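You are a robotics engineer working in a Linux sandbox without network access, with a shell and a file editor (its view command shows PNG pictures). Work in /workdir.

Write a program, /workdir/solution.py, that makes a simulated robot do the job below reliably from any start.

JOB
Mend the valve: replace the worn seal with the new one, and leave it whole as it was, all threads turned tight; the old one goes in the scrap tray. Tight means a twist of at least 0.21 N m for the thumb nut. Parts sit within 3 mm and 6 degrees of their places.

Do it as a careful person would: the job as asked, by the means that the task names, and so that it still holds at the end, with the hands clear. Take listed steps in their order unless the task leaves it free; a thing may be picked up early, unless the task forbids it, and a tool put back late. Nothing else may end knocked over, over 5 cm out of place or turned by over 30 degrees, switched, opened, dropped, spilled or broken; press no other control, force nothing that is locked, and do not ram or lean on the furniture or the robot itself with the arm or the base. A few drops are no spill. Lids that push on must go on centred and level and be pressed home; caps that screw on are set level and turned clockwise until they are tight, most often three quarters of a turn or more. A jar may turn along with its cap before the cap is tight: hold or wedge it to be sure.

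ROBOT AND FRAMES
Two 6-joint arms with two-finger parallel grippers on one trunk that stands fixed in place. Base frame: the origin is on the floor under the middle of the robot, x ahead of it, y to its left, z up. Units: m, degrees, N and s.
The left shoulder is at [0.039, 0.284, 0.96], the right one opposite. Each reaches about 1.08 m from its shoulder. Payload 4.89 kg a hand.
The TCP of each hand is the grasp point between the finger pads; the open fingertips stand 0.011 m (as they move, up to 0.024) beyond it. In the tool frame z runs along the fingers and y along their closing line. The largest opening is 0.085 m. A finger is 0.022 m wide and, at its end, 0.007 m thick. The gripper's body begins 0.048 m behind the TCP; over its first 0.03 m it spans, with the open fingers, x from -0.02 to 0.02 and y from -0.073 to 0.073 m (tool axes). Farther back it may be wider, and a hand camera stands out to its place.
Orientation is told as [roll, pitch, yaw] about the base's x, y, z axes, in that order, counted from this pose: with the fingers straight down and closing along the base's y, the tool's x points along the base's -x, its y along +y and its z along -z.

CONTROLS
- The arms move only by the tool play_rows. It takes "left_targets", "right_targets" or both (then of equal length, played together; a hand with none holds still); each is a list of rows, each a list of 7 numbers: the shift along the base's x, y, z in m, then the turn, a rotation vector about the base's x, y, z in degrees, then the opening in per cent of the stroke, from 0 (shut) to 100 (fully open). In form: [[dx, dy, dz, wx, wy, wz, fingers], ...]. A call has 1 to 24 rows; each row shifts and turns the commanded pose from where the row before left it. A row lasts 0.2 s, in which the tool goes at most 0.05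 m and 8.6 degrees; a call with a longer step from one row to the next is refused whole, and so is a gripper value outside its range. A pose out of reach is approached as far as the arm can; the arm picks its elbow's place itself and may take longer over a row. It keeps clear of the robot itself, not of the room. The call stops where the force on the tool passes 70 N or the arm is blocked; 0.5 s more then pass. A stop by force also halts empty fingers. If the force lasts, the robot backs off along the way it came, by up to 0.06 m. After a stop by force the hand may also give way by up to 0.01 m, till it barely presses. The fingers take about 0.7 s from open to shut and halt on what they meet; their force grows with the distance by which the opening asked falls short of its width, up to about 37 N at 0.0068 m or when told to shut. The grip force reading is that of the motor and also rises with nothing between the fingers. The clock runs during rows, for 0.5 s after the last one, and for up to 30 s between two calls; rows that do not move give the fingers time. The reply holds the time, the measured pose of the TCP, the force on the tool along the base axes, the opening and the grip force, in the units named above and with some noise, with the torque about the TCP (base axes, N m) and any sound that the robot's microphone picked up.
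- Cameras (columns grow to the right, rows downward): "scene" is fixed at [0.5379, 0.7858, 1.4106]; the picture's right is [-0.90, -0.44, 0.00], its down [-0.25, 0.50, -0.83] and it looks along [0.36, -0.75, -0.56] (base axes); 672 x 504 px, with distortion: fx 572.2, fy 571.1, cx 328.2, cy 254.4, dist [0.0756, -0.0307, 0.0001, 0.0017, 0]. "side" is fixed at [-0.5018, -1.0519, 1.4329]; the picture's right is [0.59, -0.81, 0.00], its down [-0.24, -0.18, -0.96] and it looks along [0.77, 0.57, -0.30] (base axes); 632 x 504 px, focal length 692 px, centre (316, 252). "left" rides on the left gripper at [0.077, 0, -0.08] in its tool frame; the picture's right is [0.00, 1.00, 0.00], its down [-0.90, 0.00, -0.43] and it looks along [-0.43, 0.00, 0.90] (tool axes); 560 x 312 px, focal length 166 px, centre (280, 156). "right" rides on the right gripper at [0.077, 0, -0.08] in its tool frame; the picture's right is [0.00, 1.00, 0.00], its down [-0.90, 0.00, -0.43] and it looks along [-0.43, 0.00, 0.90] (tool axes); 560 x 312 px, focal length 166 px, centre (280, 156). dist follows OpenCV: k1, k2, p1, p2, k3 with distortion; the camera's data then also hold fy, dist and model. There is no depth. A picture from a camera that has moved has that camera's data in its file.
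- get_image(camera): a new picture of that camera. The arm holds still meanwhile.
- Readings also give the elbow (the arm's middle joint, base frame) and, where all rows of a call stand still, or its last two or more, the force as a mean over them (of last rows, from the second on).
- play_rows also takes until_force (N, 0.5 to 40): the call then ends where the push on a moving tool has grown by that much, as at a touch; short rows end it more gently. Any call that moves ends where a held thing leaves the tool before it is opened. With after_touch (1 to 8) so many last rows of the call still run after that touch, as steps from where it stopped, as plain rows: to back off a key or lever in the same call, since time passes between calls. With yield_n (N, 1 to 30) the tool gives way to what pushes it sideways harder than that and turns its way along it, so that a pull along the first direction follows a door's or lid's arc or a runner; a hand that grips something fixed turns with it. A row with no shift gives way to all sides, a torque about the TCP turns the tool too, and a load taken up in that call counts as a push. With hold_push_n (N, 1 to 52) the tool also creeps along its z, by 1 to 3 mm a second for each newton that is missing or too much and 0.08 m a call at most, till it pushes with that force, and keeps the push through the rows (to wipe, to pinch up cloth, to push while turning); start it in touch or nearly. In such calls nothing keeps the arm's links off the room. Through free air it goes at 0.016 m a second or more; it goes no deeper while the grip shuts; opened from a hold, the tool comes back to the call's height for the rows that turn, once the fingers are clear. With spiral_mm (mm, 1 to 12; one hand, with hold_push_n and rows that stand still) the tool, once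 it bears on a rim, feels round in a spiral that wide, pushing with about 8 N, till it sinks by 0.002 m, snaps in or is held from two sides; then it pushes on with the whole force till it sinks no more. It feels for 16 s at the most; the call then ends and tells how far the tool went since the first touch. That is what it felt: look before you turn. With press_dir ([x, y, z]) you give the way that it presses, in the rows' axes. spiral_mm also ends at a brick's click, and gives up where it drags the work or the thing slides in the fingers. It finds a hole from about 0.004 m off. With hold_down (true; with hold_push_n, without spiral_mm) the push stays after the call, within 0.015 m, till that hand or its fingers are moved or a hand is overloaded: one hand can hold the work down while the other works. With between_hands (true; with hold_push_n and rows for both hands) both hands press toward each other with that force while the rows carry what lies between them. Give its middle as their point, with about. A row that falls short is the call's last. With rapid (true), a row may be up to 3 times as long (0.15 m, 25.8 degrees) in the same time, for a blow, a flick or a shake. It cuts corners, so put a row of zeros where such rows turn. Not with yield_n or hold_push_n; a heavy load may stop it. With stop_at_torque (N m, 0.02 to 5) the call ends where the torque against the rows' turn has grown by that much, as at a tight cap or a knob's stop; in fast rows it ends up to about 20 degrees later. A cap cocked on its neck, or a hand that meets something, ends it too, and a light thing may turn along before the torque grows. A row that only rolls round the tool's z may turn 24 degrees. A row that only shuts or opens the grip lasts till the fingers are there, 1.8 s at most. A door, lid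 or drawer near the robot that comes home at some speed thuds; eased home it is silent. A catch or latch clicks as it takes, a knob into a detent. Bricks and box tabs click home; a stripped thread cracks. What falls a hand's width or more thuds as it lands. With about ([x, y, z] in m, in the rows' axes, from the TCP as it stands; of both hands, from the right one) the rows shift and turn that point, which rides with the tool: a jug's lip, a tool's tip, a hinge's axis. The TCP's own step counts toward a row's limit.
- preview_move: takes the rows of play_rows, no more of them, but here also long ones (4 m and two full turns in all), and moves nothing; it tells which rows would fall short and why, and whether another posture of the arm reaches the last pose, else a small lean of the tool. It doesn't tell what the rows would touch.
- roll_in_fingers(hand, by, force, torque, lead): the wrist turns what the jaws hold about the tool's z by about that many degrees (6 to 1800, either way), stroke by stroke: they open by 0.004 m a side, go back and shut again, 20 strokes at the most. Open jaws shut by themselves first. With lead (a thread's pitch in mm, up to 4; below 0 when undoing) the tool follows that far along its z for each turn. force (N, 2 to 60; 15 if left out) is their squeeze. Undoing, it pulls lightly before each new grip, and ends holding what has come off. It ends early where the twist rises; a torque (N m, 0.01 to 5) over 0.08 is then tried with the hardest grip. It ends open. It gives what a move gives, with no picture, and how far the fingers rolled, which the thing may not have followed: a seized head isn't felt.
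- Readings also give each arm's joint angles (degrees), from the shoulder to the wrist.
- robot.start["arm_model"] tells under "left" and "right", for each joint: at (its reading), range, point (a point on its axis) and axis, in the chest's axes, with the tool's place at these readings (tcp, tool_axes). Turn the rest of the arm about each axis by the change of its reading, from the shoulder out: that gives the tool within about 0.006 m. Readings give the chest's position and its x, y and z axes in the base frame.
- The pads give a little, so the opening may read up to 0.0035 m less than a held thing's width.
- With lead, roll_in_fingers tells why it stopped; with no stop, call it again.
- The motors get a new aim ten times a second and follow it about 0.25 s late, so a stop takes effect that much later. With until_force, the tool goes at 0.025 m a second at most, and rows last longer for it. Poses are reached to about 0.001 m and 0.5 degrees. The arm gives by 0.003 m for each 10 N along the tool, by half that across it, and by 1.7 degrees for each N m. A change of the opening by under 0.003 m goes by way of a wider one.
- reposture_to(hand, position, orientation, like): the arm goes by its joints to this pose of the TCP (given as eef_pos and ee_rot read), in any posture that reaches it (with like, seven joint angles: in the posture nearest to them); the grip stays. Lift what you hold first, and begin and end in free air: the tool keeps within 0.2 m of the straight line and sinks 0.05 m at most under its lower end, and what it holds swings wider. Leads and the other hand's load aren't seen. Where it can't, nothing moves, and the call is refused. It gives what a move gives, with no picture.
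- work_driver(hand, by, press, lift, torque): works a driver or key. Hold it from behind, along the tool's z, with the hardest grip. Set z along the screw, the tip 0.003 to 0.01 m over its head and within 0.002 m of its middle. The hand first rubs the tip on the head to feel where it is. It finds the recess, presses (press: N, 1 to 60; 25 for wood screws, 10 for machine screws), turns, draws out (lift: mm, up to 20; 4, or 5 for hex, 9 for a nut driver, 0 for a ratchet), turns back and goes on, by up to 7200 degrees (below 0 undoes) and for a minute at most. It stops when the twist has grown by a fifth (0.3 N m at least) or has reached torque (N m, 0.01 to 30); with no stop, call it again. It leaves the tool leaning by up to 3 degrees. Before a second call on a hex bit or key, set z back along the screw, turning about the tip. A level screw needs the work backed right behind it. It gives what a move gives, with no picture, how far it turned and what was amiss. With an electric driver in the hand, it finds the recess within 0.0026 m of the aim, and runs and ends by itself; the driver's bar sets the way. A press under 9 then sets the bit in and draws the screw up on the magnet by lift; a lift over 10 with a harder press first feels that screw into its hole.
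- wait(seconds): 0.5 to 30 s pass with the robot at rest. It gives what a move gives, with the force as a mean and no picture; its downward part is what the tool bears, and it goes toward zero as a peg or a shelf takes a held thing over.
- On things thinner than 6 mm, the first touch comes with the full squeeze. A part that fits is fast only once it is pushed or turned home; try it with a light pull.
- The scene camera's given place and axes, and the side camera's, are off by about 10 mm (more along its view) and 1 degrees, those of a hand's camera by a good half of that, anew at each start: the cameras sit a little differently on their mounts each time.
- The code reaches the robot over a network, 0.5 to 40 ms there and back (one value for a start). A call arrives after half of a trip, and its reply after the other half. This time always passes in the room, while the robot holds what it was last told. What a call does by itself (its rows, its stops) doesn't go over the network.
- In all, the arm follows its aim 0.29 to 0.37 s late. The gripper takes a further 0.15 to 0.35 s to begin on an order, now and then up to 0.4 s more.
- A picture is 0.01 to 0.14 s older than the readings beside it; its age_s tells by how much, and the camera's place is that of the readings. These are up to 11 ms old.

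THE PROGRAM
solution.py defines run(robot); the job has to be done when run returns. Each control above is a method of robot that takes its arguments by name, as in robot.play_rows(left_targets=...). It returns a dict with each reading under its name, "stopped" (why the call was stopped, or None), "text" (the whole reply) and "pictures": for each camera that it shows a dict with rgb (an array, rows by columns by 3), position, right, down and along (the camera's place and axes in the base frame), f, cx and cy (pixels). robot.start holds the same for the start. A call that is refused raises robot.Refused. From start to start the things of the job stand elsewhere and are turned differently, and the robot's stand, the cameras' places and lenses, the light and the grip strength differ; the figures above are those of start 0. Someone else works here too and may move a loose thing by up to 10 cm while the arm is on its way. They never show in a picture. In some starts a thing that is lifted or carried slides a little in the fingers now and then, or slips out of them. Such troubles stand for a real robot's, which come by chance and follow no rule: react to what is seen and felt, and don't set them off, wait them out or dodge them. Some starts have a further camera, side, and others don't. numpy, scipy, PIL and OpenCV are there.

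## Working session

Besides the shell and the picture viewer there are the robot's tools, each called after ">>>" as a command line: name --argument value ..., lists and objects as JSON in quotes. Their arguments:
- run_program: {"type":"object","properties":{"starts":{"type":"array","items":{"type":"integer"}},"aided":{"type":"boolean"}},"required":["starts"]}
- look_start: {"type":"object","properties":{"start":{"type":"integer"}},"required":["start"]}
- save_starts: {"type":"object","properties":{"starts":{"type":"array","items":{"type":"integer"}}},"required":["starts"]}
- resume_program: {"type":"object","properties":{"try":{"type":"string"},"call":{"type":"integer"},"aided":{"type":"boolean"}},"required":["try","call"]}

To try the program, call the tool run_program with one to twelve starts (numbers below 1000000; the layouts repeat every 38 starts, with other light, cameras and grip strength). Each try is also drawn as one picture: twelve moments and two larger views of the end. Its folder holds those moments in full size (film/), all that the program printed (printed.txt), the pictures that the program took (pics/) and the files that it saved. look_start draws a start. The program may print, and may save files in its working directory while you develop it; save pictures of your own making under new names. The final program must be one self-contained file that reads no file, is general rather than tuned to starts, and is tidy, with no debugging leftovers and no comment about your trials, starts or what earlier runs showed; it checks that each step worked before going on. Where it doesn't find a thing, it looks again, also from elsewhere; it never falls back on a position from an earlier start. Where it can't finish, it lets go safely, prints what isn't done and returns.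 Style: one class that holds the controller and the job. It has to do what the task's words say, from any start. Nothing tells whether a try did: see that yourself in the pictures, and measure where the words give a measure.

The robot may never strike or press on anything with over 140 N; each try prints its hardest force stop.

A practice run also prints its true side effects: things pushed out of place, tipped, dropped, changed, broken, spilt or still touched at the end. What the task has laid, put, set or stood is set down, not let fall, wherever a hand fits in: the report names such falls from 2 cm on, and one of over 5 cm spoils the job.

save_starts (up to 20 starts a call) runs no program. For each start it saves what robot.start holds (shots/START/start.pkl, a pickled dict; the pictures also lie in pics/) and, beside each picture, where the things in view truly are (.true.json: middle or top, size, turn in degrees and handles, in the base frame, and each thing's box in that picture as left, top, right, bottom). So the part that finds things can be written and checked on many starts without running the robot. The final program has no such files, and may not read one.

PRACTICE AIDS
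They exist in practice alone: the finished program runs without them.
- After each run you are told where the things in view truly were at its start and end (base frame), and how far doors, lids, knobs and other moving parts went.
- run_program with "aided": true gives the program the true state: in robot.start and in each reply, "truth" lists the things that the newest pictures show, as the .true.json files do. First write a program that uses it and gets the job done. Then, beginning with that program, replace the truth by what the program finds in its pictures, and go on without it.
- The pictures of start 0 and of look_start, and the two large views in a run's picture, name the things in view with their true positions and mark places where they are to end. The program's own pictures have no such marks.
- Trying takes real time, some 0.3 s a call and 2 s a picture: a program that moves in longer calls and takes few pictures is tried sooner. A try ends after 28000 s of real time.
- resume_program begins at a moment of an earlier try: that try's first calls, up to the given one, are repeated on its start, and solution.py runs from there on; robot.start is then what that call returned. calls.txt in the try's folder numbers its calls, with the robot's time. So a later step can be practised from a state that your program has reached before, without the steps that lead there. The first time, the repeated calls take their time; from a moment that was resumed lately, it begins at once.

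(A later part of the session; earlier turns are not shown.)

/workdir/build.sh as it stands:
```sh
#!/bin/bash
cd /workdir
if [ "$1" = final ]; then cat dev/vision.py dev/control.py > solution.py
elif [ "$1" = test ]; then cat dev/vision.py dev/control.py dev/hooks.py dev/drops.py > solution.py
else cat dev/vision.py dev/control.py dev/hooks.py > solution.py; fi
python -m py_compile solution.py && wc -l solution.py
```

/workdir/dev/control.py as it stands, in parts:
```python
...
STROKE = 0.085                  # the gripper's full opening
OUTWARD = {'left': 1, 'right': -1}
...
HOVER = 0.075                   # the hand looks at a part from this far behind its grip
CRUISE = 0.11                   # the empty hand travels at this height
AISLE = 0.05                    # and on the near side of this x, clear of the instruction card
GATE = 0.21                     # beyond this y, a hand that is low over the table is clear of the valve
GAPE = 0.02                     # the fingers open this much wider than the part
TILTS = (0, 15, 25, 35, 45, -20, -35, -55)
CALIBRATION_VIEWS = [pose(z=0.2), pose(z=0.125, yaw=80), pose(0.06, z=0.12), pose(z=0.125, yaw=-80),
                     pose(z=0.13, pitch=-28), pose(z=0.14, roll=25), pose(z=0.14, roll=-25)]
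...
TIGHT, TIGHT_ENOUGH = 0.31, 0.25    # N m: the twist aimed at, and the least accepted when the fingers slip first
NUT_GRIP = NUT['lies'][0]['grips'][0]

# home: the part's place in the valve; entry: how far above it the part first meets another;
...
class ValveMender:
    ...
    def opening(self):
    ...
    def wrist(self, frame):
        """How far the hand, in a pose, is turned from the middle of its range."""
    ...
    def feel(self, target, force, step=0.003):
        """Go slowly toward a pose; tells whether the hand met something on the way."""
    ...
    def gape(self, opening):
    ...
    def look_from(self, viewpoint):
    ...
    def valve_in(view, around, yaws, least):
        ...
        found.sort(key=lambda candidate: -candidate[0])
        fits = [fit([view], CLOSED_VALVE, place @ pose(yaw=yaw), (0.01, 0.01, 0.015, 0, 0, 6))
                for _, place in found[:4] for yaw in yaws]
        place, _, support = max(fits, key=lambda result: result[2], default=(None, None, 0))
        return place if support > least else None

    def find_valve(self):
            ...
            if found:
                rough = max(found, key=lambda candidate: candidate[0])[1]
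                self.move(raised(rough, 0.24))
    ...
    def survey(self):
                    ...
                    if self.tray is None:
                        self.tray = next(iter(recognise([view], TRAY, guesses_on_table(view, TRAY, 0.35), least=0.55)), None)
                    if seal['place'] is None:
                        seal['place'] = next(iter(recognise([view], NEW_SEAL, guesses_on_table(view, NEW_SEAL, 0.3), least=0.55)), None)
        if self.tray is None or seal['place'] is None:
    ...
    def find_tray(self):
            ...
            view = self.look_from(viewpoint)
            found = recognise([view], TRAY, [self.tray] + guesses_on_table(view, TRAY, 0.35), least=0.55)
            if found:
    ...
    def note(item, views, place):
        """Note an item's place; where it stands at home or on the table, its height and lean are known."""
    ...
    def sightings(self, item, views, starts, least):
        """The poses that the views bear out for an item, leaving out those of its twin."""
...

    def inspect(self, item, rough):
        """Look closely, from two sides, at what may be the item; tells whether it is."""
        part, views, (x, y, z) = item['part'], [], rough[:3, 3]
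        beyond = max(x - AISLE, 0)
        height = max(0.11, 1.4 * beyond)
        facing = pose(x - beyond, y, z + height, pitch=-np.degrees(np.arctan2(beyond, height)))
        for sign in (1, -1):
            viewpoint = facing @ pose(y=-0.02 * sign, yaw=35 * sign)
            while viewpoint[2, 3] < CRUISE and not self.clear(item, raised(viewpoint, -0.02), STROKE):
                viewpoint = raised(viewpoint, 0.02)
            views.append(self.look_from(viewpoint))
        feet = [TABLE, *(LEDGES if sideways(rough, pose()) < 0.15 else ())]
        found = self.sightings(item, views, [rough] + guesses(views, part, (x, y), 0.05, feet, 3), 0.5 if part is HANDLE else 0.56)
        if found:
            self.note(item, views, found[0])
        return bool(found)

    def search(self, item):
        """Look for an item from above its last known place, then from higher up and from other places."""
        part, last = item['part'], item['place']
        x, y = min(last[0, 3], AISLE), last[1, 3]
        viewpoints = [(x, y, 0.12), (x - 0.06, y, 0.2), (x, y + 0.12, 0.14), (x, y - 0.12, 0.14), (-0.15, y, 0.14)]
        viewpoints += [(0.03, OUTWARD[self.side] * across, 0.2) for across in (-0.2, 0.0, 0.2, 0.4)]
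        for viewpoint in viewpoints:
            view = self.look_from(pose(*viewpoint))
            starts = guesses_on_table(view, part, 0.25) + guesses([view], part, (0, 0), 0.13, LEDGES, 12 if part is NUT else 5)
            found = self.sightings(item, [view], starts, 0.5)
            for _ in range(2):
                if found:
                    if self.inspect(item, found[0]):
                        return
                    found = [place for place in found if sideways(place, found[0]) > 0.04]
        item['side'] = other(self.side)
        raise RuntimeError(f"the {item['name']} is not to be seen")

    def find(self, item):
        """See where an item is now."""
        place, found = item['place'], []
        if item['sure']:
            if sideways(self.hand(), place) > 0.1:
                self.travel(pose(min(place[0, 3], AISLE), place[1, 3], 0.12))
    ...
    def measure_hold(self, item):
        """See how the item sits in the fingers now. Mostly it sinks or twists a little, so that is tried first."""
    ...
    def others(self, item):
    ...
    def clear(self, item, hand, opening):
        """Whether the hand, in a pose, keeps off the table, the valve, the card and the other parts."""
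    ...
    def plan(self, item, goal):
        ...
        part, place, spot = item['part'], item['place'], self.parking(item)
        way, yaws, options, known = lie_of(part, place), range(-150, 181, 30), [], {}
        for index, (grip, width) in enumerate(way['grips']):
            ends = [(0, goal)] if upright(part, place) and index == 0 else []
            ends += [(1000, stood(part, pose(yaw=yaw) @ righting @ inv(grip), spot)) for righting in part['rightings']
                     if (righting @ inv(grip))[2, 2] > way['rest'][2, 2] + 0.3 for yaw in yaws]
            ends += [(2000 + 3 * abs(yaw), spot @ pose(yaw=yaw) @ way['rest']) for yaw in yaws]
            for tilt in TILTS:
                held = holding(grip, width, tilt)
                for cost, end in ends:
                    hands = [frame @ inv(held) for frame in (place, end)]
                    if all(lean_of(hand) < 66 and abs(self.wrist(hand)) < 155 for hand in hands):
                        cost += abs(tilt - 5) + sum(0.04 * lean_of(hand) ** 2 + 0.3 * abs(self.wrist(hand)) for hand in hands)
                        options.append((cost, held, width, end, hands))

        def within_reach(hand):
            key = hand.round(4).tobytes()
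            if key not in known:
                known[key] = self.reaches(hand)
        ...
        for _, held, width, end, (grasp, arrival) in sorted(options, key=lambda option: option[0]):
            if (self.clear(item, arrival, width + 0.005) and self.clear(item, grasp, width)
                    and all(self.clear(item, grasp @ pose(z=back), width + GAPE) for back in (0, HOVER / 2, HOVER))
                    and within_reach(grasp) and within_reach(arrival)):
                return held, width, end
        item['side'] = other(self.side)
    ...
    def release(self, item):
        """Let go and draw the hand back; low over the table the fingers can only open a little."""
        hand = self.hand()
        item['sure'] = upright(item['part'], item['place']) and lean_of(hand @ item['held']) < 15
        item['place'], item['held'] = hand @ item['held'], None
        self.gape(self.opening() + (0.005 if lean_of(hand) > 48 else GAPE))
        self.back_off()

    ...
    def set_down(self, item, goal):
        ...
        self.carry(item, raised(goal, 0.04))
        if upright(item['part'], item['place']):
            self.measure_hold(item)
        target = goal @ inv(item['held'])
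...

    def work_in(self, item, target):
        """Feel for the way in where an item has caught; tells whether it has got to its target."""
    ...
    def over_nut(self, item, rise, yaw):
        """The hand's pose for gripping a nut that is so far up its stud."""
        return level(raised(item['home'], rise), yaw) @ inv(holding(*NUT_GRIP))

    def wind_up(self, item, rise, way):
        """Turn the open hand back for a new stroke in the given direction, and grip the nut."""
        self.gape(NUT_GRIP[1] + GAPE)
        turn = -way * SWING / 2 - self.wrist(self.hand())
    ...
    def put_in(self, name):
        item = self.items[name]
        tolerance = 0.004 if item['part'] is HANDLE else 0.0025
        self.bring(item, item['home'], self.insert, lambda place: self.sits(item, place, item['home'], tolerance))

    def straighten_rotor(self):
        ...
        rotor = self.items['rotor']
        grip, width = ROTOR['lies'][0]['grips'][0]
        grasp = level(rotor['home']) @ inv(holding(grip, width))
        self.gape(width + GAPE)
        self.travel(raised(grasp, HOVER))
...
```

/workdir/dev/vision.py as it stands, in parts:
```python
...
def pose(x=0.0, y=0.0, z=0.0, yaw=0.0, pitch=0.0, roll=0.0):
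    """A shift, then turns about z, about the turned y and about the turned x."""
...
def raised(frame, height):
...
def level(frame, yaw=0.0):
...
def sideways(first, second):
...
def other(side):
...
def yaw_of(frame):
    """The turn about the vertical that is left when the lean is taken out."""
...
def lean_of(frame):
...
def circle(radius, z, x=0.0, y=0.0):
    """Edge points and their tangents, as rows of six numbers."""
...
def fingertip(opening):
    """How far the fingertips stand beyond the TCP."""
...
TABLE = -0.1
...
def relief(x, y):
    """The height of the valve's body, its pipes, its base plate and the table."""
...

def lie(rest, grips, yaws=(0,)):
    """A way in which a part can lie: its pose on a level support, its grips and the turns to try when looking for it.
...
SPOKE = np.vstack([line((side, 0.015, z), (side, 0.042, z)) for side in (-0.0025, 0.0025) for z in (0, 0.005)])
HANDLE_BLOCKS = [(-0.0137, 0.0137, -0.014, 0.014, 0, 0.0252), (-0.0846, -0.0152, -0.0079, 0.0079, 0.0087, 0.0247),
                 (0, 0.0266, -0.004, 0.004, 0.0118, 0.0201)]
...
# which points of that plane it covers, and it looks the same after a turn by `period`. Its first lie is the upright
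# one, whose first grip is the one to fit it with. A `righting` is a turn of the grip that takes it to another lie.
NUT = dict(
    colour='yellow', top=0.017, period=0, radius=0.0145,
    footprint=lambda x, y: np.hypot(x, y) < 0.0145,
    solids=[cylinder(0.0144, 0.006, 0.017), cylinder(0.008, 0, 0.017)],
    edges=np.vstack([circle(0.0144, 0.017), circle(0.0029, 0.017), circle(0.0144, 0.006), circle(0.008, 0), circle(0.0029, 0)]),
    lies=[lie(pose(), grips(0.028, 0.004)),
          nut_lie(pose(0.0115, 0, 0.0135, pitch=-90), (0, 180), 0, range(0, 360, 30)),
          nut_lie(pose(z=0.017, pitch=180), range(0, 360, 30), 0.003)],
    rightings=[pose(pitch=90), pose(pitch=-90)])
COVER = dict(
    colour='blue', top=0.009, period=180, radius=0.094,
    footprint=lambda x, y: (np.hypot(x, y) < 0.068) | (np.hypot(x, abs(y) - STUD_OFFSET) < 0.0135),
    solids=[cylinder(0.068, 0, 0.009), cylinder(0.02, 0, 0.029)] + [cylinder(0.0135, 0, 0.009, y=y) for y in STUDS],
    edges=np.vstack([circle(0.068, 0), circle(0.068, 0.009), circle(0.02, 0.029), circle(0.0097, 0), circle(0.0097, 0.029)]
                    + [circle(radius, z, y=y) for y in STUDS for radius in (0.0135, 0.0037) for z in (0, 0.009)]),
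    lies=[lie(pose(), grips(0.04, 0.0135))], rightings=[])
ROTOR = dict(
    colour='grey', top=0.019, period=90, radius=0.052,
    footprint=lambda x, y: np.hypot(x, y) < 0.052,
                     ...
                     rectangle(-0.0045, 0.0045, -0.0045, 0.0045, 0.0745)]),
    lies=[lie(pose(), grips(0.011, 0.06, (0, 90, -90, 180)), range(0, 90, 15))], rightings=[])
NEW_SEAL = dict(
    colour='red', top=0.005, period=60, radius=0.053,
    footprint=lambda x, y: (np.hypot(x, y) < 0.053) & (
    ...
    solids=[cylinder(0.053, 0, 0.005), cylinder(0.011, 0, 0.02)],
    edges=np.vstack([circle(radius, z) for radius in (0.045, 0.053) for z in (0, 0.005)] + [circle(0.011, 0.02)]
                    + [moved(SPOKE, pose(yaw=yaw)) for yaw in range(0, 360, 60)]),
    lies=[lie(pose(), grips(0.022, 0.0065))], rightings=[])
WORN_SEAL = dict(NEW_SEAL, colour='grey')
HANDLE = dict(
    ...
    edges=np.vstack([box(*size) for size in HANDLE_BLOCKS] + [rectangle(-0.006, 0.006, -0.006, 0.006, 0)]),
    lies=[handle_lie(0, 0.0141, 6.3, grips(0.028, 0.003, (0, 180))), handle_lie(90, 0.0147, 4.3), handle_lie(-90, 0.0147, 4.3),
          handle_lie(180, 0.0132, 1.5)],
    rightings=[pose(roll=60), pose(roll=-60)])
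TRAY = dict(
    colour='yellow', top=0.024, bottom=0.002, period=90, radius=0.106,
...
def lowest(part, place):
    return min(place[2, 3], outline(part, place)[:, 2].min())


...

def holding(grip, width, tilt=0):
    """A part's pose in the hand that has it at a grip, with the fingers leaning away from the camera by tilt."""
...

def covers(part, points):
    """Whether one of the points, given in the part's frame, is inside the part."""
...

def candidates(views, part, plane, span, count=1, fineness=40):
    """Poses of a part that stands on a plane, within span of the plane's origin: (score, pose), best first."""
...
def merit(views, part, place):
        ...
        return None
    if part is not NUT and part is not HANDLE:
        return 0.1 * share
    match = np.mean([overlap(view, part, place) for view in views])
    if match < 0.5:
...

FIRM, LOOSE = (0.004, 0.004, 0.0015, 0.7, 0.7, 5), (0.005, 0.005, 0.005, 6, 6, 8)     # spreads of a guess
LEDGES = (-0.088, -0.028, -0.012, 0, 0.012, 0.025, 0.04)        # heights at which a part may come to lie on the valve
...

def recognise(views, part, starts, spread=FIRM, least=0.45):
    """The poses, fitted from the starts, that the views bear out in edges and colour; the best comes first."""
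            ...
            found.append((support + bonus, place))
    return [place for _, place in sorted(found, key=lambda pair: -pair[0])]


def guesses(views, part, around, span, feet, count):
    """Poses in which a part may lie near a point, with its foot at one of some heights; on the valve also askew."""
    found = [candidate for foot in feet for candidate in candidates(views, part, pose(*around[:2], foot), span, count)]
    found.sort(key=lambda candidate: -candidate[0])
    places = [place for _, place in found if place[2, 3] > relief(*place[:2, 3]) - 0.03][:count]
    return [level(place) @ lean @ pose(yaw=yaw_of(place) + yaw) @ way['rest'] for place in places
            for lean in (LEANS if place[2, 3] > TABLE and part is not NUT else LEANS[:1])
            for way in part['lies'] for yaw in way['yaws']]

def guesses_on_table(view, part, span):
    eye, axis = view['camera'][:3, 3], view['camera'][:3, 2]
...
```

```bash
cd /workdir; python - <<'E'
p='dev/vision.py'; s=open(p).read()
def rep(a,b):
    global s
    assert s.count(a)==1,(s.count(a),a)
    s=s.replace(a,b)
def between(a,b,new):
    global s
    i,j=s.index(a),s.index(b); s=s[:i]+new+s[j:]
between("def lie(rest, grips","SPOKE =",'''# Turns of a gripped part that bring it nearer to upright.
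QUARTER_TURNS = [pose(pitch=90), pose(pitch=-90)]
SIDE_TIPS = [pose(roll=60), pose(roll=-60)]
TURNS_OVER = [pose(pitch=angle) for angle in (120, -120, 110, -110)]
ALL_ROUND = (0, 30, -30, 60, -60, 90, -90, 120, -120, 150, -150, 180)
TILTS = (0, 15, 25, 35, 45, -20, -35, -55)      # how far the fingers may point away from the hand's camera


def grips(frame, width, turns=ALL_ROUND, rightings=(), shift=0.0, tilts=TILTS):
    """Ways to grip a part. A grip's frame is the pose of the fingertips in the part's; width is the part's there."""
    return [dict(frame=frame @ pose(yaw=turn) @ pose(shift), width=width, rightings=rightings, tilts=tilts) for turn in turns]


def rim_grips(radius, thickness):
    """Grips on the two faces of a disc that stands on its edge."""
    return [grip for yaw in ALL_ROUND for grip in grips(
        pose(yaw=yaw) @ pose(radius - 0.016, 0, thickness / 2, pitch=90), thickness, (90, -90), SIDE_TIPS, tilts=(0, 15, -20))]


def end_grips(frame, width):
    """Grips on an end of a part that lies upside down; the hand may only lean outward, along the frame's x."""
    return grips(frame, width, [0], TURNS_OVER, tilts=(0, -20, -55)) + grips(frame, width, [180], TURNS_OVER, tilts=(0, 25, 45))


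def lie(rest, ways_to_grip, yaws=(0,)):
    """A way in which a part can lie: its pose on a level support, its grips and the turns to try when looking for it."""
    return dict(rest=rest, grips=ways_to_grip, yaws=yaws)


def nut_lie(rest, turns, shift, yaws=(0,)):
    return lie(rest, grips(inv(rest) @ pose(z=0.0015), 0.028, turns, QUARTER_TURNS, shift), yaws)


def handle_lie(roll, height, droop, first_grips=()):
    lever_grips = grips(pose(-0.035, 0, 0.0167, roll=-roll) @ pose(z=-0.002), 0.018, (0, 180), SIDE_TIPS if abs(roll) == 90 else ())
    return lie(pose(z=height, pitch=-droop, roll=roll) @ pose(z=-0.0127), [*first_grips, *lever_grips])


''')
rep("one, whose first grip is the one to fit it with. A `righting` is a turn of the grip that takes it to another lie.","one, whose first grip is the one to fit it with.")
rep('''    lies=[lie(pose(), grips(0.028, 0.004)),
          nut_lie(pose(0.0115, 0, 0.0135, pitch=-90), (0, 180), 0, range(0, 360, 30)),
          nut_lie(pose(z=0.017, pitch=180), range(0, 360, 30), 0.003)],
    rightings=[pose(pitch=90), pose(pitch=-90)])
''','''    lies=[lie(pose(), grips(pose(z=0.004), 0.028)),
          nut_lie(pose(0.0115, 0, 0.0135, pitch=-90), (0, 180), 0, ALL_ROUND),
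          nut_lie(pose(z=0.017, pitch=180), ALL_ROUND, 0.003)])
''')
rep('''    lies=[lie(pose(), grips(0.04, 0.0135))], rightings=[])
''','''    lies=[lie(pose(), grips(pose(z=0.0135), 0.04) + rim_grips(0.068, 0.009)),
          lie(pose(z=0.029, pitch=180), end_grips(pose(0, 0.079, 0.017, 90, roll=180), 0.027)
              + end_grips(pose(0, -0.079, 0.017, -90, roll=180), 0.027) + rim_grips(0.068, 0.009))])
''')
rep('''    lies=[lie(pose(), grips(0.011, 0.06, (0, 90, -90, 180)), range(0, 90, 15))], rightings=[])
''','''    lies=[lie(pose(), grips(pose(z=0.06), 0.011, (0, 90, -90, 180)) + rim_grips(0.052, 0.019), range(0, 90, 15)),
          lie(pose(z=0.052, pitch=130), rim_grips(0.052, 0.019), ())])
''')
rep('''    lies=[lie(pose(), grips(0.022, 0.0065))], rightings=[])
''','''    lies=[lie(pose(), grips(pose(z=0.0065), 0.022)),
          lie(pose(z=0.02, pitch=180), [grip for yaw in range(0, 360, 60) for grip in grips(
              pose(yaw=yaw) @ pose(0.049, 0, 0.008, roll=180), 0.009, (90, -90), TURNS_OVER)])])
''')
rep("+ [circle(0.011, 0.02)]\n","+ [HUB_TOP]\n")
rep("HANDLE_BLOCKS = [","HUB_TOP = circle(0.0095, 0.02)\nHANDLE_BLOCKS = [")
rep('''    lies=[handle_lie(0, 0.0141, 6.3, grips(0.028, 0.003, (0, 180))), handle_lie(90, 0.0147, 4.3), handle_lie(-90, 0.0147, 4.3),
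          handle_lie(180, 0.0132, 1.5)],
    rightings=[pose(roll=60), pose(roll=-60)])
''','''    lies=[handle_lie(0, 0.0141, 6.3, grips(pose(z=0.003), 0.028, (0, 180))), handle_lie(90, 0.0147, 4.3),
          handle_lie(-90, 0.0147, 4.3), handle_lie(180, 0.0132, 1.5, end_grips(pose(-0.068, 0, 0.0225, pitch=180), 0.018))])
''')
rep("    return min(place[2, 3], outline(part, place)[:, 2].min())\n","    return outline(part, place)[:, 2].min()\n")
between("def holding(grip, width","def covers(",'''def holding(grip, tilt=0):
    """A part's pose in the hand that has it at a grip, with the fingers leaning away from the camera by tilt."""
    sin, cos = np.sin(np.radians(tilt)), np.cos(np.radians(tilt))
    return inv(grip['frame'] @ pose(-0.021 * sin, 0, fingertip(grip['width']) * cos + 0.011 * abs(sin), pitch=-tilt))


def laying_down(part, place, hand):
    """The way of a hand that has a steep cover or handle by its upper end, and lets it swing flat between the pads."""
    if part is not COVER and part is not HANDLE or not 50 < lean_of(place) < 80:
        return []
    points, pads = outline(part, place), (hand @ pose(z=-0.017))[:3, 3]
    arm = pads - points[points[:, 2].argmin()]
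    slopes = np.linspace(np.arcsin(min((pads[2] - TABLE) / norm(arm), 1)), 0.3, 5)
    arc = norm(arm) * np.column_stack([np.outer(np.cos(slopes), arm[:2] / norm(arm[:2])), np.sin(slopes)])
    return [pose(*point - arc[0]) @ hand for point in arc[1:]]


''')
rep('''    if part is not NUT and part is not HANDLE:
        return 0.1 * share
''','''    if part is NEW_SEAL or part is WORN_SEAL:       # only its hub tells which face is seen
        hub = fit(views, dict(part, edges=HUB_TOP), place, (0.0005,) * 3 + (0,) * 3, reaches=(2, 1.5))[2]
        return 0.1 * share + 0.3 * (hub - 0.46) * (hub > 0)
    if part is not NUT and part is not HANDLE:
        return 0.1 * share
''')
between("FIRM, LOOSE =","def recognise(",'''def slants(lean, count):
    return [pose(yaw=yaw, pitch=lean) @ pose(yaw=-yaw) for yaw in np.arange(count) * 360 / count]


FIRM, LOOSE = (0.004, 0.004, 0.0015, 0.7, 0.7, 5), (0.006, 0.006, 0.006, 8, 8, 8)     # spreads of a guess
LEDGES = (-0.088, -0.028, -0.012, 0, 0.012, 0.025, 0.04)        # heights at which a part may come to lie on the valve
ASKEW = [pose()] + slants(20, 6)
SLANTS = ASKEW + slants(40, 12) + slants(60, 15) + slants(80, 18)


''')
between("def guesses(views","def guesses_on_table(",'''def patches(views, part, around, span, feet, count):
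    """Places near a point where the colour suggests the part, with its foot at one of some heights; the best comes first."""
    found = [candidate for foot in feet for candidate in candidates(views, part, pose(*around[:2], foot), span, count)]
    return [place for place in ranked(found) if place[2, 3] > relief(*place[:2, 3]) - 0.03][:count]


def patches_on_table(view, part, span):
    eye, axis = view['camera'][:3, 3], view['camera'][:3, 2]
    return patches([view], part, eye + axis * (TABLE - eye[2]) / axis[2], span, [TABLE], 6)


def guesses(part, places):
    """The poses in which a part may lie at some places; on the valve also askew."""
    return [level(place) @ lean @ pose(yaw=yaw_of(place) + yaw) @ way['rest'] for place in places
            for lean in (ASKEW if place[2, 3] > TABLE and part is not NUT else ASKEW[:1])
            for way in part['lies'] for yaw in way['yaws']]


def tumbled(views, part, around):
    """The poses, at any slant and either way up, in which a disc may be near a point."""
    found, thickness = [], part['top']
    for slant in SLANTS:
        rays = [view['camera'][:3, 3] - around for view in views]
        facing = [view for view, ray in zip(views, rays) if abs(ray @ slant[:3, 2]) > 0.2 * norm(ray)]
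        planes = [pose(*around) @ slant @ pose(z=depth - thickness) for depth in np.arange(-0.048, 0.049, 0.012) if facing]
        found += sorted((best for plane in planes for best in candidates(facing, part, plane, 0.04, fineness=20)),
                        key=lambda candidate: -candidate[0])[:1]
    return [place @ pose(z=thickness, pitch=flip) @ pose(z=-share * thickness)
            for place in ranked(found)[:16] for flip in (0, 180) for share in (0.25, 0.75)]
''')
s=s[:s.index("def guesses_on_table(")].rstrip()+"\n"
rep("    return [place for _, place in sorted(found, key=lambda pair: -pair[0])]\n","    return ranked(found)\n")
rep("def candidates(views,",'''def ranked(scored):
    """The poses of (score, pose) pairs, the best first."""
    return [place for _, place in sorted(scored, key=lambda pair: -pair[0])]


def candidates(views,''')
open(p,'w').write(s)

p='dev/control.py'; s=open(p).read()
rep("TILTS = (0, 15, 25, 35, 45, -20, -35, -55)\n","")
rep('''        found.sort(key=lambda candidate: -candidate[0])
        fits = [fit([view], CLOSED_VALVE, place @ pose(yaw=yaw), (0.01, 0.01, 0.015, 0, 0, 6))
                for _, place in found[:4] for yaw in yaws]
''','''        fits = [fit([view], CLOSED_VALVE, place @ pose(yaw=yaw), (0.01, 0.01, 0.015, 0, 0, 6))
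                for place in ranked(found)[:4] for yaw in yaws]
''')
rep("rough = max(found, key=lambda candidate: candidate[0])[1]","rough = ranked(found)[0]")
rep("recognise([view], TRAY, guesses_on_table(view, TRAY, 0.35), least=0.55)","recognise([view], TRAY, patches_on_table(view, TRAY, 0.35), least=0.55)")
rep("recognise([view], NEW_SEAL, guesses_on_table(view, NEW_SEAL, 0.3), least=0.55)","recognise([view], NEW_SEAL, patches_on_table(view, NEW_SEAL, 0.3), least=0.55)")
rep("[self.tray] + guesses_on_table(view, TRAY, 0.35)","[self.tray] + patches_on_table(view, TRAY, 0.35)")
between("    def inspect(self","    def find(self",'''    def inspect(self, item, rough):
        """Look closely, from two sides, at what may be the item; tells whether it is."""
        part, views = item['part'], []
        x, y, z = centre = middle(part, rough)[:3, 3]
        by_valve, beyond = np.hypot(x, y) < 0.17, max(x - AISLE, 0)
        height = max(0.11, 1.4 * beyond)
        outward = 0.04 * np.sign(y) * (by_valve and z < -0.02)
        facing = pose(x - beyond, y + outward, z + height, pitch=-np.degrees(np.arctan2(beyond, height)))
        for sign in (1, -1):
            viewpoint = facing @ pose(y=-0.02 * sign, yaw=35 * sign)
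            while viewpoint[2, 3] < CRUISE and not self.clear(item, raised(viewpoint, -0.02), STROKE):
                viewpoint = raised(viewpoint, 0.02)
            views.append(self.look_from(viewpoint))
        starts = [rough] + guesses(part, patches(views, part, centre, 0.05, [TABLE, *(LEDGES if by_valve else ())], 3))
        if part is not NUT and part is not HANDLE:
            starts += tumbled(views, part, np.array([x, y, max(z, TABLE + 0.03)]))
        found = self.sightings(item, views, starts, 0.5 if part is HANDLE else 0.56)
        if found:
            self.note(item, views, found[0])
        return bool(found)

    def search(self, item):
        """Look for an item from above its last known place, then from higher up and from other places."""
        part, last = item['part'], item['place']
        x, y = min(last[0, 3], AISLE), last[1, 3]
        viewpoints = [(x, y, 0.12), (x - 0.06, y, 0.2), (x, y + 0.12, 0.14), (x, y - 0.12, 0.14), (-0.15, y, 0.14)]
        viewpoints += [(0.03, OUTWARD[self.side] * across, 0.2) for across in (-0.2, 0.0, 0.2, 0.4)]
        explained = [thing['place'] for thing in self.others(item) if thing['sure'] and thing['part']['colour'] == part['colour']]
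        for viewpoint in viewpoints:
            view = self.look_from(pose(*viewpoint))
            on_table, on_valve = patches_on_table(view, part, 0.25), patches([view], part, (0, 0), 0.13, LEDGES, 12 if part is NUT else 5)
            found = self.sightings(item, [view], guesses(part, on_table + on_valve), 0.5)
            if part is not NUT and part is not HANDLE:      # at a slant it shows only as a patch of its colour
                found += [place for place in on_table[:2] + on_valve[:2] if place[0, 3] < 0.24
                          and all(sideways(place, known) > 0.04 for known in explained)]
            for _ in range(3):
                if found:
                    if self.inspect(item, found[0]):
                        return
                    explained.append(found[0])
                    found = [place for place in found if sideways(place, found[0]) > 0.04]
        item['side'] = other(self.side)
        raise RuntimeError(f"the {item['name']} is not to be seen")

''')
between("        way, yaws, options, known = lie_of","        def within_reach",'''        way, yaws, options, known = lie_of(part, place), range(-150, 181, 30), [], {}
        for index, grip in enumerate(way['grips']):
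            ends = [(0, goal)] if upright(part, place) and index == 0 else []
            for attitude in [way['rest']] + [righting @ inv(grip['frame']) for righting in grip['rightings']]:
                better = attitude[2, 2] > place[2, 2] + 0.3
                if better or attitude is way['rest']:
                    ends += [(1000 + 4 * lean_of(attitude) if better else 2000 + 3 * abs(yaw),
                              stood(part, pose(yaw=yaw) @ attitude, spot)) for yaw in yaws]
            for tilt in grip['tilts']:
                held = holding(grip, tilt)
                for cost, end in ends if lean_of(place @ inv(held)) < STEEPEST else ():
                    hands = [frame @ inv(held) for frame in (place, end)]
                    if all(lean_of(hand) < STEEPEST and abs(self.wrist(hand)) < 155 for hand in hands):
                        cost += abs(tilt - 5) + sum(0.04 * lean_of(hand) ** 2 + 0.3 * abs(self.wrist(hand)) for hand in hands)
                        options.append((cost, held, grip['width'], end, hands))

''')
rep('''            if (self.clear(item, arrival, width + 0.005) and self.clear(item, grasp, width)
                    and all(self.clear(item, grasp @ pose(z=back), width + GAPE) for back in (0, HOVER / 2, HOVER))
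                    and within_reach(grasp) and within_reach(arrival)):
''','''            arrivals = [arrival] + laying_down(part, end, arrival)[-1:]
            if (all(self.clear(item, hand, width + 0.005) for hand in arrivals) and self.clear(item, grasp, width)
                    and all(self.clear(item, grasp @ pose(z=back), width + GAPE) for back in (0, HOVER / 2, HOVER))
                    and all(within_reach(hand) for hand in [grasp] + arrivals)):
''')
rep("GAPE = 0.02                     # the fingers open this much wider than the part\n","GAPE = 0.02                     # the fingers open this much wider than the part\nSTEEPEST = 66                   # the hand leans no more than this\n")
rep("NUT_GRIP = NUT['lies'][0]['grips'][0]\n","NUT_GRIP, STEM_GRIP = (part['lies'][0]['grips'][0] for part in (NUT, ROTOR))\n")
s=s.replace("holding(*NUT_GRIP)","holding(NUT_GRIP)").replace("NUT_GRIP[1]","NUT_GRIP['width']")
rep('''        grip, width = ROTOR['lies'][0]['grips'][0]
        grasp = level(rotor['home']) @ inv(holding(grip, width))
''','''        grasp, width = rotor['home'] @ inv(holding(STEM_GRIP)), STEM_GRIP['width']
''')
rep('''        """Let go and draw the hand back; low over the table the fingers can only open a little."""
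''','''        """Let go and draw the hand back; a hand that leans opens as far as the table lets it."""
''')
rep('''        self.gape(self.opening() + (0.005 if lean_of(hand) > 48 else GAPE))
''','''        rooms = [room for room in (0.005, GAPE, 2 * GAPE) if self.clear(item, hand, self.opening() + room)]
        self.gape(self.opening() + (max(rooms, default=0.005) if lean_of(hand) > 48 else GAPE))
''')
between("        if upright(item['part'], item['place']):\n            self.measure_hold","    def work_in",'''        if upright(item['part'], item['place']) and lean_of(goal) < 15:
            self.measure_hold(item)
        target = goal @ inv(item['held'])
        under, over = (0.008, 0.006) if lean_of(goal) < 15 else (0.06, 0.02)      # what is turned over may swing in the fingers
        if not self.feel(raised(target, 2 * over), 4, 0.005) and not self.feel(raised(target, -under), 3):
            raise RuntimeError(f"the {item['name']} does not come to stand")
        if (self.hand() - target)[2, 3] > over:
            raise RuntimeError(f"something is in the way of the {item['name']}")
        for hand in laying_down(item['part'], self.hand() @ item['held'], self.hand()):
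            self.feel(hand, 15, 0.005)
        self.release(item)

''')
rep("        tolerance = 0.004 if item['part'] is HANDLE else 0.0025\n","        tolerance = 0.004 if name in ('handle', 'rotor') else 0.0025      # the rotor is loose until the cover is on\n")
open(p,'w').write(s)
E
./build.sh; grep -n "guesses_on_table\|LEANS" solution.py; cat dev/t17.py; python dev/bench.py | grep -E "seal|rotor"
```

```text
1470 solution.py
import time
exec(open('/workdir/dev/vision.py').read()); exec(open('/workdir/dev/control.py').read())
np.set_printoptions(precision=0,suppress=True,linewidth=200)
def six(T):
    r,p,y=Rotation.from_matrix(T[:3,:3]).as_euler('xyz',degrees=True); return np.r_[T[:3,3]*1000,y,p,r]
import warnings; warnings.simplefilter('ignore')
def make(V=(.75,0)):
    m=object.__new__(ValveMender); m.side='right'; m.valve={s:pose(*V,.84) for s in OUTWARD}; m.tray=pose(.29,-.33,TABLE)
    m.items={n:dict(i,name=n,place=i['home'],sure=True,held=None,side='right') for n,i in ITEMS.items()}
    m.items['new seal']['place']=pose(.05,.25,TABLE); m.n=0
    def reaches(h):
        m.n+=1; w=(m.valve[m.side]@raised(h,.1)@pose(z=.242))[:3,3]-SHOULDER[m.side][:3,3]-[0,0,.96]
        return norm(w)+.015<.885
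    m.reaches=reaches
    return m
def show(m,name,goal,label=''):
    it=m.items[name]; t=time.time(); m.n=0
    try: held,w,end=m.plan(it,goal)
    except RuntimeError as e: print(label,name,'FAIL',e,m.n); return None
    print(label,name,'GOAL' if end is goal else 'other','grasp',six(it['place']@inv(held)),'hand',six(end@inv(held)),'end',six(end),m.n,'%.1fs'%(time.time()-t))
    return end
for V in ((.75,0),(.8,.1)):
    m=make(V); print(V)
    for n in ('handle','right nut','left nut','cover','rotor'):
        m.side='left' if n=='left nut' else 'right'; it=m.items[n]
        it['place']=show(m,n,m.parking(it)@it['part']['lies'][0]['rest'])
    m.items['worn seal']['place']=show(m,'worn seal',pose(.285,-.33,-.096))
    for n in ('new seal','rotor','cover','left nut','right nut','handle'):
        m.side='left' if n in('left nut','new seal') else 'right'; it=m.items[n]
        it['place']=show(m,n,raised(it['home'],THREAD) if 'nut' in n else it['home'])
print('recoveries'); m=make()
for label,n,lie_i,x,y,z,yaw in [('side','right nut',1,0,-.2,TABLE,0),('side','right nut',1,0,-.2,TABLE,100),('side','right nut',1,0,-.2,TABLE,180),('flip','right nut',2,0,-.2,TABLE,0),('plate','right nut',2,-.03,-.095,-.088,0),('plate','right nut',0,-.06,-.085,-.088,0),('plate','right nut',0,.075,0,-.088,0),('cover','right nut',0,.0,-.045,.009,0),
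   ('side','handle',1,0,-.25,TABLE,0),('side','handle',2,0,-.25,TABLE,70),('side','handle',2,0,-.25,TABLE,180),('flip','handle',3,0,-.25,TABLE,0),('near','handle',0,0,-.135,TABLE,0),('near','handle',0,0,-.135,TABLE,90),('back','handle',0,0,-.3,TABLE,200),('edge','handle',1,-.12,0,TABLE,90)]:
    it=m.items[n]; it['place']=pose(x,y,z,yaw)@it['part']['lies'][lie_i]['rest']
    if n!='handle': m.items['handle']['place']=pose(-.02,-.33,TABLE)
    show(m,n,raised(it['home'],THREAD) if 'nut' in n else it['home'],f'{label} {yaw}'); it['place']=it['home']
new seal meas valve          n 25 sup 0.51 0.69 mean [0.1 0.1 0.4 0. ] sd [0.4 0.4 0.9 0.5] max [0.8 1.  3.4 1.7]
new seal note table          n 25 sup 0.80 0.84 mean [-0.2 -0.   0.3 -0. ] sd [0.3 0.4 0.4 0.3] max [0.8 0.8 1.  0.7]
new seal note valve          n 27 sup 0.61 0.70 mean [ 0.2 -0.1 -0.5  0. ] sd [0.5 0.3 0.6 0.3] max [1.  0.6 1.6 0.6]
rotor meas table             n 23 sup 0.63 0.79 mean [-0.1 -0.   0.3  0. ] sd [0.4 0.3 0.6 0. ] max [0.9 0.6 1.4 0.2]
rotor meas valve             n 30 sup 0.65 0.79 mean [-0.3 -0.   0.2  0. ] sd [0.4 0.5 0.6 0. ] max [1.4 1.  1.5 0.1]
rotor note table             n 48 sup 0.72 0.76 mean [-0.2 -0.1  0.2  0.1] sd [0.5 0.3 0.6 0.5] max [1.1 0.8 1.2 1.6]
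rotor note valve             n 63 sup 0.64 0.82 mean [ 0.6  0.2 -0.6 -1. ] sd [0.7 0.6 0.7 3.8] max [2.7 2.8 2.1 6.3]
worn seal meas table         n 23 sup 0.64 0.75 mean [ 0.2 -0.1  0.5 -0.1] sd [0.4 0.4 0.7 0.3] max [0.9 0.8 2.5 0.6]
worn seal note table         n 23 sup 0.72 0.85 mean [-0.4 -0.   0.2  0.1] sd [0.4 0.4 0.3 0.3] max [1.2 0.7 1.  0.6]
worn seal note valve         n 23 sup 0.53 0.66 mean [-0.5 -0.   0.1 -0.1] sd [0.6 0.3 0.6 0.3] max [2.  0.8 1.1 0.7]
```

```bash
cd /workdir && ls && wc -l dev/vision.py dev/control.py dev/hooks.py dev/drops.py && cat build.sh
```

```text
__pycache__
bench.pkl
build.sh
dev
dev_bak1
dev_bak2
dev_bak3
dev_bak4
dev_bak5
dev_bak6
dev_bak7
m_scene0.png
m_scene1.png
pics
runs
shots
solution.py
start0
summ.py
t27.pkl
t46.pkl
v1.png
v2.png
  596 dev/vision.py
  788 dev/control.py
   86 dev/hooks.py
   53 dev/drops.py
 1523 total
#!/bin/bash
cd /workdir
if [ "$1" = final ]; then cat dev/vision.py dev/control.py > solution.py
elif [ "$1" = test ]; then cat dev/vision.py dev/control.py dev/hooks.py dev/drops.py > solution.py
else cat dev/vision.py dev/control.py dev/hooks.py > solution.py; fi
python -m py_compile solution.py && wc -l solution.py
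```

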